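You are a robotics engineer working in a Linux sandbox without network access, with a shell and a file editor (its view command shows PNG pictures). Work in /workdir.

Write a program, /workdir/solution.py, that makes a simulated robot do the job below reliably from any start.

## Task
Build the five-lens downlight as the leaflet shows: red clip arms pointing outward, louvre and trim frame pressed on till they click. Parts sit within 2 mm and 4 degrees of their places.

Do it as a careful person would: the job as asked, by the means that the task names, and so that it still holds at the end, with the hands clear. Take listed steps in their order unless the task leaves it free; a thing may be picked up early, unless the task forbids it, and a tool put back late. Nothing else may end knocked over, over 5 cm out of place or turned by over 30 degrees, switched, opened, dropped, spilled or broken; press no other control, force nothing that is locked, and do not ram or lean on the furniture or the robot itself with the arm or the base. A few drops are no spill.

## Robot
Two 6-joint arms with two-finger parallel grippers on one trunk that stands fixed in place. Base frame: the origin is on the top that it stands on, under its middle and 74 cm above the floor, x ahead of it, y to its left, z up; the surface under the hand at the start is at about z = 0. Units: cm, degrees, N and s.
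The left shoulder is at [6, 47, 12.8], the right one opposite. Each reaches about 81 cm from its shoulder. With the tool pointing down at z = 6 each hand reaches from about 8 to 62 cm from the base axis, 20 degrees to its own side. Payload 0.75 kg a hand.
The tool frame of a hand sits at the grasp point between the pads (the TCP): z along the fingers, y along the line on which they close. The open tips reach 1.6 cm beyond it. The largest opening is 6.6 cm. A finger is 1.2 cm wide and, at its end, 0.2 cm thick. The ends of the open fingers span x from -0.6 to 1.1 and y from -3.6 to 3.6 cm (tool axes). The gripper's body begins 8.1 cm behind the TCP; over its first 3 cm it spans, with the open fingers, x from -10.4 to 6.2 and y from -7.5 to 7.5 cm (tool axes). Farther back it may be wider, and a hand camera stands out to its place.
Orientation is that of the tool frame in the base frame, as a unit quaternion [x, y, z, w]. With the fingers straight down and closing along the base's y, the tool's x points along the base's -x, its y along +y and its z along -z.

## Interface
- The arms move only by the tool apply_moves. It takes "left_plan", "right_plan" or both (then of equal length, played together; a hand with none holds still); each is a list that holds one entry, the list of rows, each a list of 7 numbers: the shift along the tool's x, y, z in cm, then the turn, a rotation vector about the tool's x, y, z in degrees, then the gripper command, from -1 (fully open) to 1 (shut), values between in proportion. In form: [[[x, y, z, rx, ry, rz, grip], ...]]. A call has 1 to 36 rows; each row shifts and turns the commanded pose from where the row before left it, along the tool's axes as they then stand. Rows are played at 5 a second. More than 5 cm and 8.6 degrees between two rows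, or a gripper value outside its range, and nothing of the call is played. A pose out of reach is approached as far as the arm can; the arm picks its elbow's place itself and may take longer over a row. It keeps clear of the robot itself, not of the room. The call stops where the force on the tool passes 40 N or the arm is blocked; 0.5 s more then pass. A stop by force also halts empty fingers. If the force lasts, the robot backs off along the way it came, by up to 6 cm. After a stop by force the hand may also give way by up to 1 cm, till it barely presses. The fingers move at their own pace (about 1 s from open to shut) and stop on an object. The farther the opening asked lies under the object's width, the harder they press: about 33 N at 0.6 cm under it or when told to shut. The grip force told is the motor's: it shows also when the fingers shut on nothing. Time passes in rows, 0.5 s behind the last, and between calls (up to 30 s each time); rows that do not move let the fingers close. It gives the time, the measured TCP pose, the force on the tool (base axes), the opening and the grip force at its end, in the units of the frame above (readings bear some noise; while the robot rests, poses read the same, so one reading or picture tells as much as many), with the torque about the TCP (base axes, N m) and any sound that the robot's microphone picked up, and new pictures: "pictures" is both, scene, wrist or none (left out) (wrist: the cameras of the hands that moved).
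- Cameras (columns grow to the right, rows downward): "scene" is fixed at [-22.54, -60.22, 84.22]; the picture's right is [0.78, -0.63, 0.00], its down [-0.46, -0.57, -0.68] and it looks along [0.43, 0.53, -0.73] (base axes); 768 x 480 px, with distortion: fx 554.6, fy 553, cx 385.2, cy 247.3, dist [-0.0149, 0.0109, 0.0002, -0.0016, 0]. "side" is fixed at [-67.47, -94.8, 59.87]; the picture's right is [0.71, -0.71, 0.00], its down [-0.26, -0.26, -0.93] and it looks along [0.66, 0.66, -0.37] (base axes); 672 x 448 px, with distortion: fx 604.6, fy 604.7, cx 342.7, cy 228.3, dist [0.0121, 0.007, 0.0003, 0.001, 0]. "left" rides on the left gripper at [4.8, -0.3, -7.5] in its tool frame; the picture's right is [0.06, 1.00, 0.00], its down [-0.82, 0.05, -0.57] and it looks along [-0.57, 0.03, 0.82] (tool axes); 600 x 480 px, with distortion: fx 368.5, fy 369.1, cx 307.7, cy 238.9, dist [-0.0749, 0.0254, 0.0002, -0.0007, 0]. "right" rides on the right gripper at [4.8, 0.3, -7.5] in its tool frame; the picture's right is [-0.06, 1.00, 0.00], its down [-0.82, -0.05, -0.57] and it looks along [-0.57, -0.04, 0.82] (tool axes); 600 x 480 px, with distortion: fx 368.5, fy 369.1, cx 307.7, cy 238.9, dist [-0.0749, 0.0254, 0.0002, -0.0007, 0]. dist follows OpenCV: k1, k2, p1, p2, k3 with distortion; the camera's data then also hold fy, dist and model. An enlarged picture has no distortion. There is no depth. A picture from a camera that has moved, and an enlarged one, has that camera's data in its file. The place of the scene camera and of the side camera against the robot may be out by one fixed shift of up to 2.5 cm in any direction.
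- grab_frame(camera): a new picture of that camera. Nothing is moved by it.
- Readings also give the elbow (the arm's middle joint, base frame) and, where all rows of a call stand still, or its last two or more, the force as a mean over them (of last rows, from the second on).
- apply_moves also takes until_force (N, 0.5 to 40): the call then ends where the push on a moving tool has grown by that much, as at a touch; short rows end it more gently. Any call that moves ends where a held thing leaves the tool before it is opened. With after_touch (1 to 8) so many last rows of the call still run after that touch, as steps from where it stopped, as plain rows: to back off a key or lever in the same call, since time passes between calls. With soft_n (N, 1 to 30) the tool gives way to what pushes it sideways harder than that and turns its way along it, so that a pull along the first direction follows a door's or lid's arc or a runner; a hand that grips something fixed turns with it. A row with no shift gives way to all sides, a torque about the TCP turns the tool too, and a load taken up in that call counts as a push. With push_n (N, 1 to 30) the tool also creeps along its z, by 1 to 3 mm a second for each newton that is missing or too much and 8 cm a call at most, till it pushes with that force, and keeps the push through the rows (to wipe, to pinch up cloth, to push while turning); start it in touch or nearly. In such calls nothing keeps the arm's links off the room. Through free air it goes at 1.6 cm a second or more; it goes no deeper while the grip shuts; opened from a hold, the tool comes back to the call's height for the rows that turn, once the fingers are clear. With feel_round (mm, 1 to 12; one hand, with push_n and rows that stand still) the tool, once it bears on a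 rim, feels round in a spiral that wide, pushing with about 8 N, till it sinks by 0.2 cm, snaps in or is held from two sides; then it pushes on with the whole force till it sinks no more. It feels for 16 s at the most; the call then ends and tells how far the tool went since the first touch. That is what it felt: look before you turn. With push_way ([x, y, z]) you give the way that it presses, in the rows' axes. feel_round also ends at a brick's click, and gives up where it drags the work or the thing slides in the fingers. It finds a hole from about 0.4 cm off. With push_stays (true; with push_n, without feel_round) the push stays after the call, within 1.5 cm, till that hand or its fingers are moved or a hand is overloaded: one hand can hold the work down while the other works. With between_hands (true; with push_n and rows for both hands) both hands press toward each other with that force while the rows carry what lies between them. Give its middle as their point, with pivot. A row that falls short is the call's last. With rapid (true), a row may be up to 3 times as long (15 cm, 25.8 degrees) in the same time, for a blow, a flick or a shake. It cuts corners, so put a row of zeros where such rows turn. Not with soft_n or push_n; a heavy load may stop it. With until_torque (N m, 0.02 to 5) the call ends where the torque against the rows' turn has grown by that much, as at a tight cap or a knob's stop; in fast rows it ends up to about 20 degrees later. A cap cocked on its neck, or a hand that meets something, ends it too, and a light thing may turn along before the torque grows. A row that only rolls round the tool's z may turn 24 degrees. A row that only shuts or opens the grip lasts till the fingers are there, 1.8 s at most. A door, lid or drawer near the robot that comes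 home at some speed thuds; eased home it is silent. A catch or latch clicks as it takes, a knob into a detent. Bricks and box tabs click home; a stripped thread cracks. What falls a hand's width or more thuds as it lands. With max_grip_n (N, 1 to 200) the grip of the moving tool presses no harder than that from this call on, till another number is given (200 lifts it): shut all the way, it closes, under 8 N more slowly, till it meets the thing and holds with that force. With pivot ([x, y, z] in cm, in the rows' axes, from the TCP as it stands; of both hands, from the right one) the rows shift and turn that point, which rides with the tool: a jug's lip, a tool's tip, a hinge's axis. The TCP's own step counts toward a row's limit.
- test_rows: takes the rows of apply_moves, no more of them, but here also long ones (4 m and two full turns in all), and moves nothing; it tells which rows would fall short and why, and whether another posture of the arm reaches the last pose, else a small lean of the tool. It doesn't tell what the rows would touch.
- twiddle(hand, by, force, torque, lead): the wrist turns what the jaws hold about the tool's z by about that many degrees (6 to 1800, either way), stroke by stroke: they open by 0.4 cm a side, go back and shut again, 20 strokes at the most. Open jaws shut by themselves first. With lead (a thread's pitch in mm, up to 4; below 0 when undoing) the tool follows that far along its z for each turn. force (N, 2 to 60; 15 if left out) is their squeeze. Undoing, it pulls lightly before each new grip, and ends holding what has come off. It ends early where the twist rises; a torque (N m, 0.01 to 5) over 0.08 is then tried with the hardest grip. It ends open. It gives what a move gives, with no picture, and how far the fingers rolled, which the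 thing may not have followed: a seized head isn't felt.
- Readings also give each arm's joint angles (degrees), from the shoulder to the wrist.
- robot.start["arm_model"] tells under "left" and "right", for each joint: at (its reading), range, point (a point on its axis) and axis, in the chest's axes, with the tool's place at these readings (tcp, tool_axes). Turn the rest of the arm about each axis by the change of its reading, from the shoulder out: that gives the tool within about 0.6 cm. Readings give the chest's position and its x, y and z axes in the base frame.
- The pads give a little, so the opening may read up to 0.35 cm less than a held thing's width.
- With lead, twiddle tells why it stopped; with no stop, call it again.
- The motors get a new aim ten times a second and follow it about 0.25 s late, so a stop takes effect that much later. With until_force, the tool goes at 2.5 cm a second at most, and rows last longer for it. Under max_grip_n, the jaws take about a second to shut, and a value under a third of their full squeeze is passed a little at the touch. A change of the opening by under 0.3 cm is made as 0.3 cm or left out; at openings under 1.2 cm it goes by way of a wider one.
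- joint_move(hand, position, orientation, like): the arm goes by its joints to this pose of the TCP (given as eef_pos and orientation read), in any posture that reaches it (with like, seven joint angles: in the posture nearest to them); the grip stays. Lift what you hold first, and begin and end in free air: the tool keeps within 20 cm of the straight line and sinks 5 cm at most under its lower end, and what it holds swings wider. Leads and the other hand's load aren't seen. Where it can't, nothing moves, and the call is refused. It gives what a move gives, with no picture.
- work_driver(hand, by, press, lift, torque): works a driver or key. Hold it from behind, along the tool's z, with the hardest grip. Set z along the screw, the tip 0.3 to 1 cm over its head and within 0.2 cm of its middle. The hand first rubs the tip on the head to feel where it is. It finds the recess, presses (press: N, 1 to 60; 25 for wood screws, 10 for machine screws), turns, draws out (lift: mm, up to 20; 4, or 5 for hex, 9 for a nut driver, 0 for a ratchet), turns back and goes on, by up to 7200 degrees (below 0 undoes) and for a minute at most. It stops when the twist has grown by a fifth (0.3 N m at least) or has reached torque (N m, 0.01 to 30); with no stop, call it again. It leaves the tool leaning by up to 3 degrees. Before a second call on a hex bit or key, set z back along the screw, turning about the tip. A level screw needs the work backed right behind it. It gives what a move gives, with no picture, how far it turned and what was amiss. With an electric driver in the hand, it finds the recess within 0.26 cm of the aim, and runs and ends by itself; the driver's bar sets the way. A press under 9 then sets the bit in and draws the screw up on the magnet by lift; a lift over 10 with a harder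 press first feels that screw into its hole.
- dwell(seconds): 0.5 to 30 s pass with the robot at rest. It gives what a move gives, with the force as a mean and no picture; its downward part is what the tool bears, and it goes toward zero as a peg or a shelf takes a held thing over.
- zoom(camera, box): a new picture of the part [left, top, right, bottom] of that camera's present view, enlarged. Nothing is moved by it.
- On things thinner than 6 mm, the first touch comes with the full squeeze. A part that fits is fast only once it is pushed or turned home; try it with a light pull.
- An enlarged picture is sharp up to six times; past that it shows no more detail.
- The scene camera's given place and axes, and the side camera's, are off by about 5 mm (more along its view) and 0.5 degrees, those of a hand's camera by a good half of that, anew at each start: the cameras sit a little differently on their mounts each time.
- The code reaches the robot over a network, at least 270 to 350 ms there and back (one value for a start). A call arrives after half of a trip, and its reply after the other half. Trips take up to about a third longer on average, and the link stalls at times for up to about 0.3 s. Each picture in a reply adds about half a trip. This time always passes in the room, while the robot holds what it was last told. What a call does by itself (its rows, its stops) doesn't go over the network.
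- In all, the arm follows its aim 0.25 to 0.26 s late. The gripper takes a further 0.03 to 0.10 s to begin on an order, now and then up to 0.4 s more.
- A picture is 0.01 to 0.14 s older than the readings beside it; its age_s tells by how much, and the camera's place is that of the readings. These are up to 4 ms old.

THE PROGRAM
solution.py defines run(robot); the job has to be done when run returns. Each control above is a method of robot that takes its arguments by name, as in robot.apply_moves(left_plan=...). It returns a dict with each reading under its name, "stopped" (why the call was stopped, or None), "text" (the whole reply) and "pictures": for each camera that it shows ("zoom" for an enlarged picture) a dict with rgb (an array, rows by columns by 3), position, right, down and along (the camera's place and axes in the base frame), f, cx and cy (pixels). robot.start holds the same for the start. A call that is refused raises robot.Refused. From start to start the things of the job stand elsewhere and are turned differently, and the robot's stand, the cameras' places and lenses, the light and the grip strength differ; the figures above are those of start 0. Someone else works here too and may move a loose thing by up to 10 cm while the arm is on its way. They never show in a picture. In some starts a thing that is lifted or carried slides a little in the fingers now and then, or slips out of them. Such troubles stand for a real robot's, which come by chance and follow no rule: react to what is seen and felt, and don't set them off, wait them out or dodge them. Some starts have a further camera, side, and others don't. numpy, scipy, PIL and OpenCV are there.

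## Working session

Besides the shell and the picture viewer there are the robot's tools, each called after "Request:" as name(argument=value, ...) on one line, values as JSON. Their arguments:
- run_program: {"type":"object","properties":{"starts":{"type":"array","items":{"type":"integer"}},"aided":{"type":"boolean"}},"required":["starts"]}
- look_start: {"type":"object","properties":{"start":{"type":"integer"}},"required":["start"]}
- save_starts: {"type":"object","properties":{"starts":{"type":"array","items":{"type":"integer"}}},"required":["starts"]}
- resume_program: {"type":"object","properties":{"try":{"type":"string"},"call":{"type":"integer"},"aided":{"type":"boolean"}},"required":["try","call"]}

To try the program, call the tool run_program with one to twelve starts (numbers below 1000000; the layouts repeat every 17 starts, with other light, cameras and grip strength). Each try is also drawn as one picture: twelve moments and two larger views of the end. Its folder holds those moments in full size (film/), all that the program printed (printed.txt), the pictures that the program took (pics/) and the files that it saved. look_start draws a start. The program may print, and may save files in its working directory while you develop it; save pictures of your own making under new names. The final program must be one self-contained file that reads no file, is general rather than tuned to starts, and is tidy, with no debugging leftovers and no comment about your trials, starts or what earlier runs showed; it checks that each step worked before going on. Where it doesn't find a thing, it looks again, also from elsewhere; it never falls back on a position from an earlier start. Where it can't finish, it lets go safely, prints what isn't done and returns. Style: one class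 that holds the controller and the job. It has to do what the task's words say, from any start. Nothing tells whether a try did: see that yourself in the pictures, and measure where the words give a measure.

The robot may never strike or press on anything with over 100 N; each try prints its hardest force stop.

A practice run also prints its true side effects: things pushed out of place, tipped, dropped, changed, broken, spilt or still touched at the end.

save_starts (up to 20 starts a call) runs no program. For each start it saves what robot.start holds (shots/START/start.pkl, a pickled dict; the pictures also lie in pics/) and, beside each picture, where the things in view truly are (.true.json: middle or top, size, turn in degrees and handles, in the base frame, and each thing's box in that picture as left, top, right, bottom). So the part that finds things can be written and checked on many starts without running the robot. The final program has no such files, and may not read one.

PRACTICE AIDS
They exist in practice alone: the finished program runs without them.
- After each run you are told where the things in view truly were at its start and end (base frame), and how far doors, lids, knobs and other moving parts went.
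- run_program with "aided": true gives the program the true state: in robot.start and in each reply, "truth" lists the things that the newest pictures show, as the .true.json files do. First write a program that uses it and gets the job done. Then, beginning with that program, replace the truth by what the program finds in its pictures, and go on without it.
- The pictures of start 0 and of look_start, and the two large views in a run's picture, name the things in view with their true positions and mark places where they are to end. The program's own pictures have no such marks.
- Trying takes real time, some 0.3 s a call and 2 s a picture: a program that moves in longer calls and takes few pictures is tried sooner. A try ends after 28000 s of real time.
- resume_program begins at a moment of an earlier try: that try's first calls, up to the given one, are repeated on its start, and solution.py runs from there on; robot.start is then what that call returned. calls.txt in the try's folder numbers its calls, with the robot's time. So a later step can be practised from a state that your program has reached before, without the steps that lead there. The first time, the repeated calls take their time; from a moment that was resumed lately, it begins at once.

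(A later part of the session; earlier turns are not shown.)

```bash
cd /workdir && ls dev dev/src runs | head -100 && wc -l dev/src/*.py && cat dev/mk.sh && cat dev/src/a_head.py dev/src/b_shapes.py
```

```text
dev:
an1.py
an2.py
an3.py
an4.py
an5.py
an6.py
base0.py
dims.py
dims2.py
dims3.py
dims4.py
dims5.py
dims6.py
lib.py
mk.sh
mont.py
ortho.py
plot.py
src
sub.py
t_cal.py
t_find.py
t_hold.py
t_insp.py
t_kin.py
t_leaf.py
t_model.py
t_plan.py
t_small.py
t_spot.py
vis0.py
x_dev.py
x_mast.py
x_survey.py
x_sync.py

dev/src:
a_head.py
b_shapes.py
c_vision.py
d_search.py
e_motion.py
f_sight.py
g_plan.py
h_job.py

runs:
002_start0
003_start0
004_start0
005_start0
006_start9
007_start9
008_start17
009_start17
010_start17
011_start17
012_start0
012_start2
013_start2
014_start2
015_start24
015_start25
015_start30
015_start31
016_start24
016_start30
016_start31
017_start24
018_start11
019_start11
020_start11
021_start11
022_start11
023_start11
024_start18
024_start22
024_start25
024_start30
  171 dev/src/a_head.py
  246 dev/src/b_shapes.py
  185 dev/src/c_vision.py
  175 dev/src/d_search.py
  270 dev/src/e_motion.py
  266 dev/src/f_sight.py
  119 dev/src/g_plan.py
  432 dev/src/h_job.py
 1864 total
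cd /workdir; cat dev/src/*.py dev/${1:-x_dev}.py > solution.py
if [ -n "$2" ]; then echo "CK='$(base64 -w0 $2)'" >> solution.py; else echo "CK=None" >> solution.py; fi
python3 -c "import solution"
"""Assemble the five-lens downlight with two arms and their hand cameras.

Lengths are in cm, angles in degrees, and poses are 4 x 4 matrices in the base
frame.  A hand's pose is that of its pinch frame: the origin lies between the
very ends of the fingers, z points up to the wrist and x towards the camera.
A part's frame has x along its length and z up, as it stands in the product.
"""
import re
from contextlib import suppress
from dataclasses import dataclass
from functools import lru_cache
from itertools import product
from types import SimpleNamespace

import cv2
import numpy as np
from numpy.linalg import inv, norm
from scipy.spatial import ConvexHull
from scipy.spatial.transform import Rotation

X, Y, Z = 0, 1, 2
HANDS = ("left", "right")


# ---------------------------------------------------------------- rigid motions

def shift(x=0.0, y=0.0, z=0.0):
    pose = np.eye(4)
    pose[:3, 3] = x, y, z
    return pose


def turn(axis, degrees):
    """A turn about X, Y or Z, or a stack of them for an array of angles."""
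    angle = np.radians(degrees)
    pose = np.tile(np.eye(4), np.shape(angle) + (1, 1))
    i, j = (axis + 1) % 3, (axis + 2) % 3
    pose[..., i, i] = pose[..., j, j] = np.cos(angle)
    pose[..., j, i] = np.sin(angle)
    pose[..., i, j] = -np.sin(angle)
    return pose


def moved(pose, step):
    """The pose after a shift and a turn about its origin, both in base axes."""
    result = shift(*(pose[:3, 3] + step[:3]))
    result[:3, :3] = Rotation.from_rotvec(step[3:], degrees=True).as_matrix() @ pose[:3, :3]
    return result


def between(start, end):
    """The step for which moved(start, step) is end."""
    rotation = Rotation.from_matrix(end[:3, :3] @ start[:3, :3].T)
    return np.r_[end[:3, 3] - start[:3, 3], rotation.as_rotvec(degrees=True)]


def seen_from(frame, pose):
    """The step from frame to pose, in the frame's own axes."""
    return between(np.eye(4), inv(frame) @ pose)


def carry(pose, points):
    """Points of a frame (or of a stack of frames) in the outer frame."""
    return points @ np.swapaxes(pose[..., :3, :3], -1, -2) + pose[..., None, :3, 3]


def tilt_of(pose):
    return np.degrees(np.arccos(np.clip(pose[..., 2, 2], -1, 1)))


def heading_of(pose):
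    return np.degrees(np.arctan2(pose[1, 0], pose[0, 0]))


def standing(x, y, heading, z=0.0):
    return shift(x, y, z) @ turn(Z, heading)


# ------------------------------------------------------------------------- arms

SHOULDER = {"left": (6.0, 47.0, 12.8), "right": (6.0, -47.0, 12.8)}
ELBOW = (6.0, 0.0, 30.0)
FOREARM = 30.0
TOOL_TO_PINCH = shift(0.365, 0, 1.65) @ turn(X, 180)
WRIST_TO_PINCH = shift(19.97) @ turn(Y, 90) @ TOOL_TO_PINCH
# Turned further inwards than this, the waist brings the arm against its own foot.
JOINT_LOW = {"left": [-75, -60, -68, -150, 12, -171], "right": [-48, -60, -68, -150, 12, -171]}
JOINT_HIGH = {"left": [48, 68, 84, 150, 123, 171], "right": [75, 68, 84, 150, 123, 171]}
DEAD_BAND = np.array([0.33, 0.7, 0.5, 0.1, 0.1, 0.3])  # lost to friction, each way
STIFFNESS = np.array([43.0, 265.0, 227.0, 10.0, 37.0, 10.0])  # N m per radian
FULL_GAP = 6.6

# Balls (x, y, z, radius) that cover the links, each in its link's frame.
UPPER_ARM_BALLS = np.array([[0, 0, z, 4.5] for z in (10, 16, 22)]
                           + [[x, y, 30, 3.2] for x in (0.5, 6) for y in (-2.5, 2.5)])
FOREARM_BALLS = np.array([[x, 0, 0, 4.0] for x in (5, 10, 15, 20, 25, 30)])
GRIPPER_BALLS = np.array(
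    [[-0.4, y, 12.0, 2.7] for y in (-5, -2, 2, 5)]
    + [[x, y, 12.2, 2.7] for x in (-4.5, -8.2) for y in (-1.5, 1.5)]
    + [[4.0, 0, 11.0, 2.2], [-0.4, 0, 16.5, 3.5], [-5.0, 0, 16.0, 3.0]])


def link_poses(hand, joints):
    """Poses of upper arm, forearm and hand for one posture or a stack of them."""
    q = np.moveaxis(joints, -1, 0)
    upper = shift(*SHOULDER[hand]) @ turn(Z, q[0]) @ turn(Y, q[1])
    fore = upper @ shift(*ELBOW) @ turn(Y, q[2])
    wrist = fore @ shift(FOREARM) @ turn(X, q[3]) @ turn(Y, q[4]) @ turn(X, q[5])
    return upper, fore, wrist @ WRIST_TO_PINCH


def hand_pose(hand, joints):
    return link_poses(hand, joints)[2]


def posture(hand, pose):
    """Elbow-up joint angles for hand poses; NaN where they are out of reach."""
    wrist = pose @ inv(WRIST_TO_PINCH)
    x, y, z = np.moveaxis(wrist[..., :3, 3] - SHOULDER[hand], -1, 0)
    out, upper = np.hypot(x, y), norm(ELBOW)
    span = np.hypot(out, z)
    cosine = (upper ** 2 + span ** 2 - FOREARM ** 2) / (2 * upper * span)
    rise = np.arctan2(z, out) + np.arccos(np.where(cosine < 1, cosine, np.nan))
    waist = np.degrees(np.arctan2(y, x))
    shoulder = np.degrees(np.arctan2(ELBOW[2], ELBOW[0]) - rise)
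    dip = -np.degrees(np.arctan2(z - upper * np.sin(rise), out - upper * np.cos(rise)))
    m = turn(Y, -dip) @ turn(Z, -waist) @ wrist
    angles = [np.arctan2(m[..., 1, 0], -m[..., 2, 0]), np.arccos(np.clip(m[..., 0, 0], -1, 1)),
              np.arctan2(m[..., 0, 1], m[..., 0, 2])]
    return np.stack([waist, shoulder, dip - shoulder, *np.degrees(angles)], -1)


def joint_room(hand, joints):
    """Degrees left to the nearest joint limit; negative beyond it or out of reach."""
    room = np.minimum(joints - JOINT_LOW[hand], JOINT_HIGH[hand] - joints).min(-1)
    return np.nan_to_num(room, nan=-1.0)


def jacobian(hand, joints):
    """The hand's step for one degree of each joint."""
    poses = hand_pose(hand, joints + np.vstack([np.zeros(6), np.eye(6) * 1e-3]))
    return np.array([between(poses[0], pose) for pose in poses[1:]]).T * 1e3


def placed_balls(pose, balls):
    centres = carry(pose, balls[:, :3])
    return np.concatenate([centres, np.broadcast_to(balls[:, 3:], centres[..., :1].shape)], -1)


def arm_balls(hand, joints, extra=None):
    """Balls that cover an arm, and extra ones that ride in its hand."""
    riding = GRIPPER_BALLS if extra is None else np.vstack([GRIPPER_BALLS, extra])
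    links = zip(link_poses(hand, joints), (UPPER_ARM_BALLS, FOREARM_BALLS, riding))
    return np.concatenate([placed_balls(pose, balls) for pose, balls in links], -2)


def finger_corners(gap, side, low, high):
    """Corners of a stretch of a finger, which widens towards the wrist."""
    return np.array([[x, side * (gap / 2 + y), z] for z in (low, high)
                     for x in (-0.505 - 0.164 * z, 0.505 + 0.229 * z)
                     for y in (0, 0.15 + 0.327 * z)])


def finger_balls(gap):
    """Small balls that line both fingers."""
    balls = []
    for side, z in product((1, -1), (0.1, 0.5, 1.0, 1.7, 2.6, 4.0, 6.0, 8.0)):
        radius = min(0.08 + 0.165 * z, 1.0)
        for x in np.linspace(radius - 0.505 - 0.164 * z, 0.505 + 0.229 * z - radius, 3):
            balls.append([x, side * (gap / 2 + radius), z, radius])
    return np.array(balls)


# ----------------------------------------------------------------------- shapes

WHITE, BLACK, BEIGE, YELLOW, RED, STEEL, SHADE, GREY, GREEN, DARK, GLASS = range(11)
PALETTE = np.array([[235, 232, 225], [84, 82, 82], [225, 205, 155], [240, 180, 40], [225, 65, 45],
                    [92, 88, 80], [95, 95, 85], [140, 138, 140], [74, 110, 87], [30, 30, 30],
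                    [170, 172, 172]], float)
PITCH = 2.7
STATIONS = PITCH * np.arange(-2, 3)
SIDES = (1, -1)


def box(x0, x1, y0, y1, z0, z1):
    return np.array(list(product((x0, x1), (y0, y1), (z0, z1))), float)


def cone(bottom_radius, top_radius, z0, z1, x=0.0, facets=20):
    angle = np.arange(facets) * 2 * np.pi / facets
    circle = np.c_[np.cos(angle), np.sin(angle), 0 * angle] * 2 / (1 + np.cos(np.pi / facets))
    return np.vstack([circle * bottom_radius + [x, 0, z0], circle * top_radius + [x, 0, z1]])


def walls(outer, inner, z0, z1):
    """Four boxes that frame an opening; outer and inner are half length and half width."""
    (x, y), (a, b) = outer, inner
    return ([box(-x, x, s * b, s * y, z0, z1) for s in SIDES]
            + [box(s * a, s * x, -b, b, z0, z1) for s in SIDES])


def painted(colour, solids):
    return [(corners, colour) for corners in solids]


def body_solids():
    solids = [box(-7.2, 7.2, -1.7, 1.7, 0, 1.77)]
    for end in SIDES:
        solids.append(box(end * 7.02, end * 7.2, -1.7, 1.7, 1.77, 2.8))
        solids += [box(end * 1.3, end * 7.02, s * 1.52, s * 1.7, 1.77, 2.8) for s in SIDES]
        solids += [wall + [end * 7.65, 0, 0] for wall in walls((0.45, 1.03), (0.16, 0.74), 0, 2.06)]
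    return painted(WHITE, solids)


def board_solids():
    diodes = [cone(0.28, 0.28, 0.16, 0.29, x, 10) for x in STATIONS]
    return painted(WHITE, [box(-6.8, 6.8, -1.3, 1.3, 0, 0.16)]) + painted(YELLOW, diodes)


def carrier_solids():
    holes = [cone(0.975, 0.975, 1.29, 1.303, x) for x in STATIONS]
    return painted(BEIGE, [box(-6.85, 6.85, -1.35, 1.35, 0, 1.3)]) + painted(SHADE, holes)


def lens_solids():
    rim = np.vstack([cone(1.2, 1.2, 1.0, 1.5), cone(1.1, 1.1, 1.5, 1.6)])
    return painted(GLASS, [rim, cone(0.47, 0.95, 0, 1.0)])


def clip_solids():
    arm = shift(z=0.38) @ turn(Y, -5)
    sleeve = np.vstack([box(1.91, 3.51, -0.85, 0.85, -0.09, 0.09),
                        box(1.99, 3.43, -0.77, 0.77, -0.18, 0.18)])
    wires = [carry(arm, box(0.2, 1.91, s * 0.57, s * 0.72, -0.075, 0.075)) for s in SIDES]
    coil = carry(turn(X, 90), cone(0.48, 0.48, -0.8, 0.8, facets=14))
    blade = box(-0.38, -0.18, -0.7, 0.7, -1.82, -0.38)
    return painted(RED, [carry(arm, sleeve)]) + painted(STEEL, [coil, blade] + wires)


def louvre_solids():
    def ribs(opening, z):
        """The sides and cross pieces between the five funnels, cut at a height."""
        ends = np.r_[-7.2, (STATIONS[:, None] + [-opening, opening]).ravel(), 7.2].reshape(-1, 2)
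        return ([box(-7.2, 7.2, s * opening, s * 1.7, z, z) for s in SIDES]
                + [box(*span, -opening, opening, z, z) for span in ends])

    funnels = [np.vstack(cuts) for cuts in zip(ribs(0.895, 1.2), ribs(1.245, 2.6))]
    return painted(BLACK, walls((7.2, 1.7), (6.9, 1.4), 0, 1.2) + funnels)


def trim_solids():
    return painted(WHITE, walls((8.15, 2.7), (6.65, 1.25), 0.92, 1.2)
                   + walls((7.45, 1.95), (7.25, 1.75), 0, 0.92))


def kit_solids():
    solids = [box(-11, 11, -8.5, 8.5, 0, 0.6), box(-10.3, 10.3, 4.0, 7.65, 0.6, 1.7)]
    solids += [box(s * 1.9, s * 2.8, -6.6, -4.5, 0.6, 1.9) for s in SIDES]
    solids += [box(s * 4.1, s * 4.9, -1.9, 1.9, 0.6, 1.5) for s in SIDES]
    holes = [cone(1.0, 1.0, 1.69, 1.703, x, 14) + [0, 5.83, 0] for x in 4.22 * np.arange(-2, 3)]
    return painted(GREY, solids) + painted(SHADE, holes)


def leaflet_solids():
    return painted(WHITE, [carry(turn(Y, 27.2), box(0, 0.1, -21, 21, 0, 29.7))])


SOLIDS = {"body": body_solids, "board": board_solids, "carrier": carrier_solids,
          "lens": lens_solids, "clip": clip_solids, "louvre": louvre_solids,
          "trim": trim_solids, "kit": kit_solids, "leaflet": leaflet_solids}


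def make_shape(solids, spacing=0.2):
    """Faces of convex solids for ray casting, and points along their edges."""
    planes, colours, owners, marks = [], [], [], []
    for number, (corners, colour) in enumerate(solids):
        hull = ConvexHull(corners)
        _, first, face = np.unique(hull.equations.round(5) + 0.0, axis=0,
                                   return_index=True, return_inverse=True)
        planes.append(hull.equations[first])
        colours += [colour] * len(first)
        owners += [number] * len(first)
        for i, k in product(range(len(hull.simplices)), range(3)):
            j = hull.neighbors[i, k]
            if j > i and face[i] != face[j]:
                a, b = corners[np.delete(hull.simplices[i], k)]
                count = max(1, round(norm(b - a) / spacing))
                sides = np.r_[(b - a) / norm(b - a), hull.equations[i, :3], hull.equations[j, :3]]
                marks += [np.r_[a + (b - a) * (n + 0.5) / count, sides] for n in range(count)]
    marks, owners = np.array(marks), np.array(owners)
    corners = np.vstack([corners for corners, _ in solids])
    return SimpleNamespace(
        solids=solids, planes=np.vstack(planes).astype(np.float32), colours=np.array(colours),
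        owners=owners, starts=np.flatnonzero(np.diff(owners, prepend=-1)), corners=corners,
        points=marks[:, :3], tangents=marks[:, 3:6], normals=(marks[:, 6:9], marks[:, 9:]),
        low=corners.min(0), high=corners.max(0))


@lru_cache
def shape_of(kind):
    spacing = {"lens": 0.1, "clip": 0.07, "kit": 0.5, "leaflet": 1.0}.get(kind, 0.2)
    return make_shape(SOLIDS[kind](), spacing)


def assembled(parts):
    """The shape of the body with parts in their seats."""
    added = [(carry(part.seat, corners), colour) for part in parts for corners, colour in shape_of(part.kind).solids]
    return make_shape(shape_of("body").solids + added, 0.15)


def finger_shape(gap, spacing):
    return make_shape(painted(DARK, [finger_corners(gap, side, 0, 4) for side in SIDES]), spacing)


def cast(shape, pose, origin, rays):
    """Where rays first meet a shape, in ray lengths, and the faces that they meet."""
    origin = carry(inv(pose), origin[None])[0].astype(np.float32)
    slope = (rays @ pose[:3, :3]).astype(np.float32) @ shape.planes[:, :3].T
    slope[np.abs(slope) < 1e-7] = 1e-7
    reach = -(shape.planes[:, :3] @ origin + shape.planes[:, 3]) / slope
    entries = np.where(slope < 0, reach, -np.inf)
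    entry = np.maximum.reduceat(entries, shape.starts, 1)
    leave = np.minimum.reduceat(np.where(slope > 0, reach, np.inf), shape.starts, 1)
    entry[(entry >= leave) | (entry <= 0)] = np.inf
    nearest = entry.argmin(1)
    return entry.min(1), np.where(shape.owners == nearest[:, None], entries, -np.inf).argmax(1)


# The seats of the parts in the body's frame, in the leaflet's order.
SEATS = {"board": [shift(z=1.8)], "carrier": [shift(z=1.98)],
         "lens": [shift(x, 0, 2.32) for x in STATIONS],
         "clip": [turn(Z, angle) @ shift(7.95, 0, 2.6) for angle in (0, 180)],
         "louvre": [shift(z=2.8)], "trim": [shift(z=4.48)]}
ENTRY = {"board": 1.08, "carrier": 0.92, "lens": 1.03, "clip": 1.32, "louvre": 0.95, "trim": 0.92}
CARRIER_TOP = 3.28
SMALL = ("lens", "clip")
PRESSED = {"louvre": 2.75, "trim": 3.0}  # the opening at which the fingertips bear on the rim
WIDTH = {"body": 3.4, "board": 2.6, "carrier": 2.7, "lens": 2.4, "clip": 1.6, "louvre": 3.4, "trim": 5.4}
# The point of a part that the pads close on (x, z), and how far the fingertips reach past it.
PINCH = {"body": (0, 1.15, 0.6), "board": (0, 0.08, 0.58), "carrier": (0, 0.78, 0.5),
         "lens": (0, 1.31, 0.52), "clip": (0.12, 0, 0.45), "louvre": (0, 1.6, 0.7), "trim": (0, 1.06, 0.8)}
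# How the hand may lean along a part for the fingers to stay clear as it is fitted.
LEAN = {"body": (-60, 60), "board": (-15, 15), "carrier": (-15, 15), "lens": (-30, 30),
        "clip": (-5, 25), "louvre": (-10, 10), "trim": (-10, 10)}


def resting(kind, attitude):
    """A part's pose when it lies on level ground in that attitude."""
    return shift(z=-carry(attitude, shape_of(kind).corners)[:, 2].min()) @ attitude


@lru_cache
def bounds_of(kind):
    """Convex hulls, as planes, that together enclose a thing."""
    shape = shape_of(kind)
    groups = [box(*np.c_[shape.low, shape.high].ravel())]
    if kind == "kit":
        groups = [corners for corners, colour in shape.solids if colour == GREY]
    elif kind == "leaflet":
        groups = [np.vstack([shape.corners, box(19, 19.3, -21, 21, 0, 0.1)])]
    return [np.unique(ConvexHull(corners).equations.round(5), axis=0) for corners in groups]


@lru_cache
def part_balls(kind):
    """A row of balls that covers a part."""
    shape = shape_of(kind)
    _, y, z = (shape.low + shape.high) / 2
    radius = norm((shape.high - shape.low)[1:]) / 2
    ends = shape.low[0] + radius / 2, shape.high[0] - radius / 2
    return np.array([[x, y, z, radius] for x in np.linspace(*ends, 7)])


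def symmetries(kind, seated=False):
    """Turns that leave a part as it is; in its seat, those that leave room for the fingers."""
    if kind == "lens":
        return turn(Z, np.array([0, 20, -20, 180, 200, 160]) if seated else np.arange(0, 360, 15))
    return turn(Z, np.array([0] if kind == "clip" else [0, 180]))


@lru_cache
def grasps(kind):
    """Hand poses in a part's frame, and how awkward each is."""
    x, z, depth = PINCH[kind]
    slides = (0,) if kind in SMALL else (0, 2.5, -2.5, 4.5, -4.5, 5.8, -5.8)
    leans = range(-75, 61, 5) if kind == "clip" else range(-60, 61, 10)
    flips = (0, 180) if kind == "clip" else (0,)
    square = product(slides, leans, flips, (0,), (depth, 0.1) if kind == "board" else (depth,))
    rolled = product(slides[:1] + slides[-2:], range(-60, 61, 20), flips, (-32, -24, -16, 16, 24, 32), (depth,))
    poses, costs = [], []
    for slide, lean, flip, roll, past in dict.fromkeys([*square, *rolled]):
        poses.append(shift(x + slide, 0, z) @ turn(Y, lean) @ turn(X, roll) @ turn(Z, flip) @ shift(z=-past))
        costs.append(abs(slide) / 2 + abs(lean) / (4 if kind in PRESSED else 10) + flip / 90
                     + abs(roll) + 20 * (depth - past))
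    return np.array(poses), np.array(costs)


def squared(kind, in_hand):
    """A part's pose in the hand once the pads have turned it square and centred it."""
    pivot = shift(z=PINCH[kind][2])
    pose = pivot.copy()
    pose[:3, :3] = Rotation.align_vectors([0, np.sign(in_hand[Y, Y]), 0], in_hand[:3, Y])[0].as_matrix()
    pose = pose @ inv(pivot) @ in_hand
    pose[Y, 3] = 0.0
    return pose


def suits(kind, grasp, spare=0.0):
    """Whether a part can be fitted with that grasp; spare widens the limits."""
    x, z, depth = PINCH[kind]
    pinched = (grasp @ shift(z=depth))[..., :3, 3] - [x, 0, z]
    lean = np.degrees(np.arctan2(grasp[..., 0, 2], grasp[..., 2, 2]))
    low, high = LEAN[kind]
    return ((np.abs(pinched[..., 0]) < 0.01 + (0.3 if kind in SMALL else 0.6) * spare)
            & (pinched[..., 2] > -0.01 - 0.45 * spare) & (pinched[..., 2] < depth - 0.05)
            & (norm(grasp[..., ::2, Y], axis=-1) < 0.01 + 0.12 * spare)
            & (lean > low - 0.1 - 7 * spare) & (lean < high + 0.1 + 7 * spare))
```

```bash
cd /workdir && cat dev/src/c_vision.py dev/src/d_search.py
```

```text
# ----------------------------------------------------------------------- vision

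OPPONENTS = np.array([[1, 1, 1], [-3, 6, -3], [3, 0, -3]], np.float32) / 3


def camera_pose(picture):
    axes = np.array([picture["right"], picture["down"], picture["along"]]).T
    camera = shift(*picture["position"])
    camera[:3, :3] = Rotation.from_matrix(axes).as_matrix()
    return camera


def make_view(picture, camera):
    """A picture with its camera's pose and a mask of the pixels that may be used."""
    rgb = np.asarray(picture["rgb"], np.float32)
    free = np.zeros(rgb.shape[:2], np.uint8)
    free[3:-3, 3:-3] = 1
    soft = cv2.GaussianBlur(rgb, (0, 0), 2.2) @ OPPONENTS.T
    slopes = np.stack([cv2.Sobel(soft, -1, 1, 0), cv2.Sobel(soft, -1, 0, 1)], 2) / 8
    return SimpleNamespace(
        camera=camera, rgb=cv2.GaussianBlur(rgb, (0, 0), 0.7), free=free, classes=None,
        slopes=slopes / (norm(slopes, axis=(2, 3), keepdims=True) + 4),
        focal=np.array([picture["f"], picture.get("fy", picture["f"])]),
        centre=np.array([picture["cx"], picture["cy"]]), lens=picture.get("dist", np.zeros(5)))


def project(view, points):
    """Pixels of points in the base frame; those behind the camera fall far outside."""
    x, y, z = np.moveaxis((points - view.camera[:3, 3]) @ view.camera[:3, :3], -1, 0)
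    z = np.maximum(z, 1e-3)
    x, y = x / z, y / z
    k1, k2, p1, p2 = view.lens[:4]
    r2 = np.minimum(x * x + y * y, 2.0)
    gain = 1 + k1 * r2 + k2 * r2 * r2
    flat = np.stack([x * gain + 2 * p1 * x * y + p2 * (r2 + 2 * x * x),
                     y * gain + 2 * p2 * x * y + p1 * (r2 + 2 * y * y)], -1)
    return np.clip(flat, -20, 20) * view.focal + view.centre


def pixel_index(view, pixels):
    """Row and column of each pixel, held within the picture."""
    rows, columns = view.free.shape
    return (np.clip(pixels[..., 1] + 0.5, 0, rows - 1).astype(int),
            np.clip(pixels[..., 0] + 0.5, 0, columns - 1).astype(int))


def shows(view, points):
    return view.free[pixel_index(view, project(view, points))] > 0


def masked(view, solids, margin=4):
    """The view without the pixels that convex solids (corners in the base frame) cover."""
    free = view.free.copy()
    for corners in solids:
        points = np.linspace(corners[:, None], corners, 5).reshape(-1, 3)
        points = points[(points - view.camera[:3, 3]) @ view.camera[:3, 2] > 1]
        if len(points):
            hull = cv2.convexHull(project(view, points).round().astype(np.int32))
            cv2.fillConvexPoly(free, hull, 0)
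            cv2.polylines(free, [hull], True, 0, 2 * margin)
    return SimpleNamespace(**{**vars(view), "free": free, "classes": None})


def outline(view, shape, pose, others=()):
    """The edge points of a shape that the view should show, with their steps in colour."""
    eye = view.camera[:3, 3]
    sight = shape.points - carry(inv(pose), eye[None])
    first, second = ((normal * sight).sum(1) < 0 for normal in shape.normals)
    sharp = (shape.normals[0] * shape.normals[1]).sum(1) < 0.6
    index = np.flatnonzero((first != second) | (first & sharp))
    in_picture = shows(view, carry(pose, shape.points[index]))
    index = index[in_picture]
    rays = carry(pose, shape.points[index]) - eye
    across = np.cross(rays, shape.tangents[index] @ pose[:3, :3].T)
    broadside = norm(across, axis=1) > 0.2 * norm(rays, axis=1)
    across *= (norm(rays, axis=1) / (norm(across, axis=1) + 1e-9) / view.focal[0])[:, None]
    pairs = np.vstack([rays + across, rays - across])
    depth = np.full(len(pairs), np.inf)
    paint, shadow = np.full(len(pairs), GREEN), np.full(len(pairs), 18.0)
    for thing, where in [(shape, pose), *others]:
        reach, face = cast(thing, where, eye, pairs)
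        nearer = reach < depth
        depth[nearer], face = reach[nearer], face[nearer]
        paint[nearer] = thing.colours[face]
        shadow[nearer] = 32 * (1 - np.maximum(thing.planes[face, :3] @ where[2, :3], 0))
    if norm(pose[:3, 3] - eye) > 27:  # from afar a lens is plain white
        paint[paint == GLASS] = WHITE
    step = np.subtract(*np.split(PALETTE[paint] - shadow[:, None], 2))
    shown = np.abs(np.minimum(*np.split(depth, 2)) - 1) < 0.02
    keep = shown & broadside & (norm(step, axis=1) > 8)
    index, spots = index[keep], rays[keep] + eye
    pixels = project(view, spots)
    along = project(view, spots + 1e-3 * shape.tangents[index] @ pose[:3, :3].T) - pixels
    normal = along[:, ::-1] * [1, -1] / norm(along, axis=1)[:, None]
    normal *= np.sign(((project(view, spots + across[keep]) - pixels) * normal).sum(1))[:, None]
    # Close by, glass may look lighter or darker than its surroundings: a step of unknown sign.
    contrast = np.c_[step[keep] @ OPPONENTS.T, np.zeros(len(index))]
    unsure = (np.maximum(*np.split(paint, 2))[keep] == GLASS) & (np.abs(contrast[:, 0]) < 110)
    contrast[unsure, 3], contrast[unsure, 0] = 20 + 0.6 * np.abs(contrast[unsure, 0]), 0
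    contrast[unsure & (norm(contrast[:, 1:3], axis=1) < 25), 1:3] = 0
    weight = np.clip(norm(contrast, axis=1) / 120, 0.2, 1)
    hue = contrast / norm(contrast, axis=1)[:, None]
    crosswise = np.abs(shape.tangents[index, X]) < 0.7  # these few alone fix a long part lengthwise
    weight[crosswise] *= np.clip(0.5 * weight[~crosswise].sum() / (weight[crosswise].sum() + 1), 1, 4)
    return SimpleNamespace(points=shape.points[index], normal=normal, share=in_picture.mean(),
                           hue=hue[:, :3], unsigned=hue[:, 3], weight=weight)


def edge_offsets(view, edges, pixels, reach):
    """How far along its normal each expected edge is found, and how strong it is there."""
    span = np.arange(-reach - 1, reach + 1.01, 0.5)
    lines = (pixels[:, None] + edges.normal[:, None] * span[:, None]).astype(np.float32)
    profile = cv2.remap(view.rgb, lines, None, cv2.INTER_LINEAR, borderMode=cv2.BORDER_REPLICATE)
    slope = profile[:, 2:] - profile[:, :-2]
    size, hue = norm(slope, axis=2), slope @ OPPONENTS.T
    alike = (hue * edges.hue[:, None]).sum(2) >= 0.1 * norm(hue, axis=2) * (edges.unsigned == 0)[:, None]
    before, here, after = size[:, :-2], size[:, 1:-1], size[:, 2:]
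    peak = (here >= after) & (here > before) & alike[:, 1:-1]
    peak &= view.free[pixel_index(view, lines[:, 2:-2])] > 0
    score = peak * np.sqrt(here) * np.exp(-(span[2:-2] / reach) ** 2)
    best = np.arange(len(score)), score.argmax(1)
    bend = before[best] - 2 * here[best] + after[best] - 1e-6
    offset = span[2:-2][best[1]] + 0.25 * np.clip((before[best] - after[best]) / bend, -1, 1)
    return offset, np.clip((here[best] - 2) / (1 + 0.08 * profile.mean((1, 2))), 0, 1) * peak[best]


def fit(view, shape, pose, others=(), reaches=(7, 5, 4, 3, 2, 2), spread=(2.0, 4.0)):
    """Fit a pose to the picture's edges.  It strays from the given one by about spread
    (cm, degrees) where they say little.  Support is the share of edges that were found."""
    start, prior = pose, np.repeat(spread, 3) ** -2.0
    for reach in reaches:
        edges = outline(view, shape, pose, others)
        if len(edges.points) < 12:
            return SimpleNamespace(pose=start, support=0.0, share=0.0)
        spots = carry(pose, edges.points)
        pixels = project(view, spots)
        offset, strength = edge_offsets(view, edges, pixels, reach)
        slide = ((project(view, spots + 1e-4 * np.eye(3)[:, None]) - pixels) * edges.normal).sum(2).T
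        rates = np.c_[slide, np.radians(np.cross(spots - pose[:3, 3], slide))] * 1e4
        step, home = np.zeros(6), between(pose, start)
        for tolerance in (1.0, 0.6, 0.4, 0.3, 0.3):
            miss = (offset - rates @ step) / (reach * tolerance)
            weight = edges.weight * strength / (1 + miss ** 2) ** 2 / reach
            information = rates.T @ (rates * weight[:, None])
            step = np.linalg.solve(information + np.diag(prior), rates.T @ (weight * offset) + prior * home)
        pose = moved(pose, step)
    found = strength * np.exp(-(offset - rates @ step) ** 2)
    return SimpleNamespace(pose=pose, support=found @ edges.weight / edges.weight.sum(),
                           share=edges.share, covariance=inv(information + np.diag(prior) / 100))


def align(view, shape, pose, reach, others=()):
    """Slide a pose across the picture, by up to reach pixels, to where its edges match best.
    Returns the score and the pose."""
    edges = outline(view, shape, pose, others)
    if len(edges.points) < 12:
        return -1.0, pose
    steps = np.array(list(product(range(-(reach // 3) * 3, reach + 1, 3), repeat=2)))
    some = np.linspace(0, len(edges.points) - 1, 120).astype(int)
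    spots, weight = carry(pose, edges.points[some]), edges.weight[some]
    index = pixel_index(view, project(view, spots) + steps[:, None])
    slopes = np.einsum("snij,ni->snj", view.slopes[index], edges.normal[some])
    match = (slopes * edges.hue[some]).sum(2) + np.abs(slopes[..., 0]) * edges.unsigned[some]
    match[view.free[index] == 0] = 0.1
    score = match @ weight / weight.sum() - 0.03 * (steps ** 2).sum(1) / reach ** 2
    middle = spots.mean(0)
    rates = project(view, middle + 1e-3 * view.camera[:3, :2].T) - project(view, middle)
    slide = view.camera[:3, :2] @ np.linalg.solve(rates.T * 1e3, steps[score.argmax()])
    return score.max(), shift(*slide) @ pose


def variants(view, pose, headings=(0,), depths=(0,), slides=(0,)):
    """The pose turned, moved by shares of its distance from the camera, and slid lengthwise."""
    sight = pose[:3, 3] - view.camera[:3, 3]
    return [shift(*sight * depth) @ pose @ shift(slide) @ turn(Z, heading)
            for heading, depth, slide in product(headings, depths, slides)]


def locate(view, shape, guesses, reach, others=(), keep=3, **options):
    """The best fit that the most promising guesses lead to."""
    ranked = sorted((align(view, shape, guess, reach, others) for guess in guesses), key=lambda a: -a[0])
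    fits = [fit(view, shape, pose, others, **options) for _, pose in ranked[:keep]]
    return max(fits, key=lambda found: found.support + 0.1 * found.share)


# ---------------------------------------------------------- searching the table

CELL = 0.3
UNSEEN = 0.55
TABLE_X, TABLE_Y = np.meshgrid(np.arange(-24, 68, CELL), np.arange(-66, 62, CELL), indexing="ij")


def colour_classes(view):
    """How much each pixel looks like each colour, with the green mat as white balance."""
    red, green, blue = np.moveaxis(view.rgb, -1, 0)
    mat = (green > 1.25 * red) & (green > 1.08 * blue) & (green > 40)
    balance = PALETTE[GREEN] / np.median(view.rgb[mat], 0) if mat.mean() > 0.01 else 1.0
    red, green, blue = np.moveaxis(view.rgb * np.float32(balance), -1, 0)
    light = (red + green + blue) / 3
    greenness = (green - np.maximum(red, blue)) / (light + 10)
    warmth = ((red + green) / 2 - blue) / (light + 10)
    redness = (red - green) / (light + 10)

    def ramp(value, start, end):
        return np.clip((value - start) / (end - start), 0, 1)

    classes = np.zeros((len(PALETTE),) + light.shape, np.float32)
    classes[GREEN] = ramp(greenness, 0.06, 0.13) * ramp(light, 15, 30)
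    plain = 1 - classes[GREEN]
    classes[WHITE] = plain * ramp(light, 125, 185) * ramp(warmth, 0.26, 0.16)
    classes[BLACK] = plain * ramp(light, 90, 55)
    classes[BEIGE] = ramp(warmth, 0.08, 0.16) * ramp(light, 95, 135) * ramp(redness, 0.4, 0.25)
    classes[YELLOW] = ramp(warmth, 0.14, 0.4) * ramp(light, 100, 140) * ramp(redness, 0.6, 0.4)
    classes[RED] = ramp(redness, 0.25, 0.55) * ramp((green - blue) / (light + 10), 0.5, 0.35)
    classes[GREY] = plain * ramp(light, 50, 75) * ramp(light, 200, 170) * ramp(np.abs(warmth), 0.18, 0.1)
    return classes


def classes_of(view):
    if view.classes is None:
        view.classes, view.maps = colour_classes(view), {}
        view.classes[:, view.free == 0] = UNSEEN
    return view.classes


def table_map(view, height):
    """The view's colour classes laid out on the table's grid, for things of that height.
    Cells that the view does not show hold a middling value."""
    classes, level = classes_of(view), round(height / 0.6)
    if level not in view.maps:
        grid = np.stack([TABLE_X, TABLE_Y, np.full(TABLE_X.shape, level * 0.6)], -1)
        rows, columns = pixel_index(view, project(view, grid))
        view.maps[level] = np.ascontiguousarray(classes[:, rows, columns])
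    return view.maps[level]


def template(shape):
    """Points on a shape's top by colour, and a ring of points on the ground round it."""
    size = (shape.high - shape.low)[:2]
    spacing = np.sqrt(size.prod() / 500)
    axes = [np.arange(low + spacing / 2, high, spacing) for low, high in zip(shape.low[:2], shape.high)]
    eye = np.array([0, 0, 500.0])
    rays = np.stack(np.meshgrid(*axes, [0.0]), -1).reshape(-1, 3) - eye
    reach, face = cast(shape, np.eye(4), eye, rays)
    hit = np.isfinite(reach)
    spots, colours = eye + rays[hit] * reach[hit, None], shape.colours[face[hit]]
    groups = {colour: spots[colours == colour] for colour in set(colours) - {STEEL, SHADE, GLASS}}
    groups = {colour: points[np.linspace(0, len(points) - 1, 37).astype(int)]
              for colour, points in groups.items() if len(points) > 8}
    circle = cone(1, 1, 0, 0)[:20, None, :2] * (0.45 + 0.01 * size.max())
    rim = cv2.convexHull(np.float32(shape.corners[:, :2] + circle).reshape(-1, 2))[:, 0]
    rim = np.vstack([rim, rim[:1]])
    run = np.r_[0, np.cumsum(norm(np.diff(rim, axis=0), axis=1))]
    marks = np.linspace(0, run[-1], 36, endpoint=False)
    ring = np.c_[np.interp(marks, run, rim[:, 0]), np.interp(marks, run, rim[:, 1]), 0 * marks]
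    return groups, ring, np.bincount(colours, minlength=len(PALETTE))[list(groups)].argmax()


def spot(view, shape, headings, count, kit=None, height=0.0):
    """The places (score, pose) where a shape's top and the ground round it match the view
    best.  The ground is the green mat, or the grey kitting board at the pose kit."""
    groups, ring, largest = template(shape)
    groups = {colour: points + [0, 0, height] for colour, points in groups.items()}
    main = list(groups)[largest]
    on_kit = 0.0
    if kit is not None:
        local = carry(inv(kit), np.stack([TABLE_X, TABLE_Y, 0 * TABLE_X], -1))
        on_kit = (np.abs(local) < shape_of("kit").high + 3).all(-1)
    levels = [table_map(view, z) for z in (0, height + shape.high[2])]
    ground = np.max([np.maximum(level[GREEN], level[GREY] * on_kit) for level in levels], 0)
    ground = ground.astype(np.float32)
    width = int((shape.high - shape.low)[:2].min() / CELL)
    present = table_map(view, groups[main][:, 2].min())[main]
    likely = cv2.blur(np.float32((present > 0.4) & (present != np.float32(UNSEEN))), (width, width)) > 0.15
    likely &= cv2.blur(np.float32(ground > UNSEEN + 0.1), (2 * width + 6,) * 2) > 0.2
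    stride = 1 + (width > 30) * 2
    likely[np.arange(likely.shape[0]) % stride > 0] = False
    likely[:, np.arange(likely.shape[1]) % stride > 0] = False
    cells = np.flatnonzero(likely)

    def mean_over(points, heading, layers):
        steps = np.round(carry(turn(Z, heading), points)[:, :2] / CELL).astype(int) @ [ground.shape[1], 1]
        return np.mean([layer.take(cells + step, mode="clip") for step, layer in zip(steps, layers)], 0)

    scores = np.zeros((len(headings), len(cells)))
    for row, heading in zip(scores, headings):
        inside = [mean_over(points, heading, [table_map(view, z)[colour] for z in points[:, 2]])
                  for colour, points in groups.items()]
        row[:] = (inside[largest] + np.mean(inside, 0)) / 2 * mean_over(ring, heading, [ground] * len(ring))
    x, y, best, found = TABLE_X.flat[cells], TABLE_Y.flat[cells], scores.max(0), []
    while len(found) < count and best.max(initial=0) > 0.1:
        i = best.argmax()
        found.append((best[i], standing(x[i], y[i], headings[scores[:, i].argmax()], height)))
        best[np.hypot(x - x[i], y - y[i]) < max(2.0, 0.6 * shape.high[0])] = 0
    return found


def grounded(view, pose, height):
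    """The pose slid along the line of sight to a height, and levelled."""
    eye = view.camera[:3, 3]
    x, y, _ = eye + (pose[:3, 3] - eye) * (eye[2] - height) / (eye[2] - pose[2, 3])
    return standing(x, y, heading_of(pose), height)


def colour_match(view, shape, pose):
    """How well the least matching colour on a shape's top shows in the view."""
    matches = []
    for colour, points in template(shape)[0].items():
        spots = carry(pose, points)
        rows, columns = pixel_index(view, project(view, spots[shows(view, spots)]))
        matches.append(classes_of(view)[colour, rows, columns].sum() / (len(rows) + 1))
    return min(matches)


def find_long(view, shape, kit=None, others=(), height=0.0, facing=None):
    """The best fit of a long thing anywhere in the view, or None.  If its ends differ, facing
    lists the directions along which its x axis may roughly lie."""
    fits = []
    for score, pose in spot(view, shape, np.arange(0, 180, 6), 2, kit, height):
        if score > 0.3:
            cut = not shows(view, carry(pose, shape.corners * 1.15)).all()
            headings = [180 * (way @ pose[:3, X] < 0) for way in facing] if facing else [0]
            guesses = variants(view, pose, headings, (-0.05, 0, 0.05), (-PITCH, 0, PITCH) if cut else (0,))
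            fits.append(locate(view, shape, guesses, 9, others))
    fits = [found for found in fits if found.support > 0.6 and found.share > 0.45
            and colour_match(view, shape, found.pose) > 0.25]
    return max(fits, key=lambda found: found.support, default=None)


# Small parts are first spotted by a mark: its shape, and where it is on the part.
MARKS = {"lens": (make_shape([(cone(1.1, 1.1, 1.5, 1.6), WHITE)]), (0, 0, 1.4)),
         "clip": (make_shape([(cone(0.65, 0.65, 0.5, 0.6), RED)]), (2.7, 0, 0.6))}
# How they may lie: the usual way first.
ATTITUDES = {"lens": [np.eye(4), turn(Y, 56)],
             "clip": [turn(Y, 31), turn(Y, 10), turn(X, 90), turn(X, -90)]}

# A lens may also wedge askew in its hole.
WEDGED = shift(z=1.4) @ turn(Z, np.arange(0, 360, 30)) @ shift(-0.3) @ turn(Y, 40) @ shift(z=-0.8)


def mark_of(kind, pose):
    return carry(pose, np.array([MARKS[kind][1]]))[0, :2]


def find_small(view, kind, place, others=()):
    """The best fit of a lens or a clip whose mark is near place, a point on its ground."""
    best = None
    for attitude in ATTITUDES[kind]:
        lying = resting(kind, attitude)
        lying[:2, 3] -= mark_of(kind, lying)
        headings = np.arange(0, 360, 20 if tilt_of(attitude) else 360)
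        found = locate(view, shape_of(kind), shift(*place) @ turn(Z, headings) @ lying, 9, others,
                       reaches=(5, 4, 3, 2, 2), spread=(0.7, 3))
        if best is None or found.support > best.support + 0.06:
            best = found
        if best.support > 0.85:
            break
    return best
```

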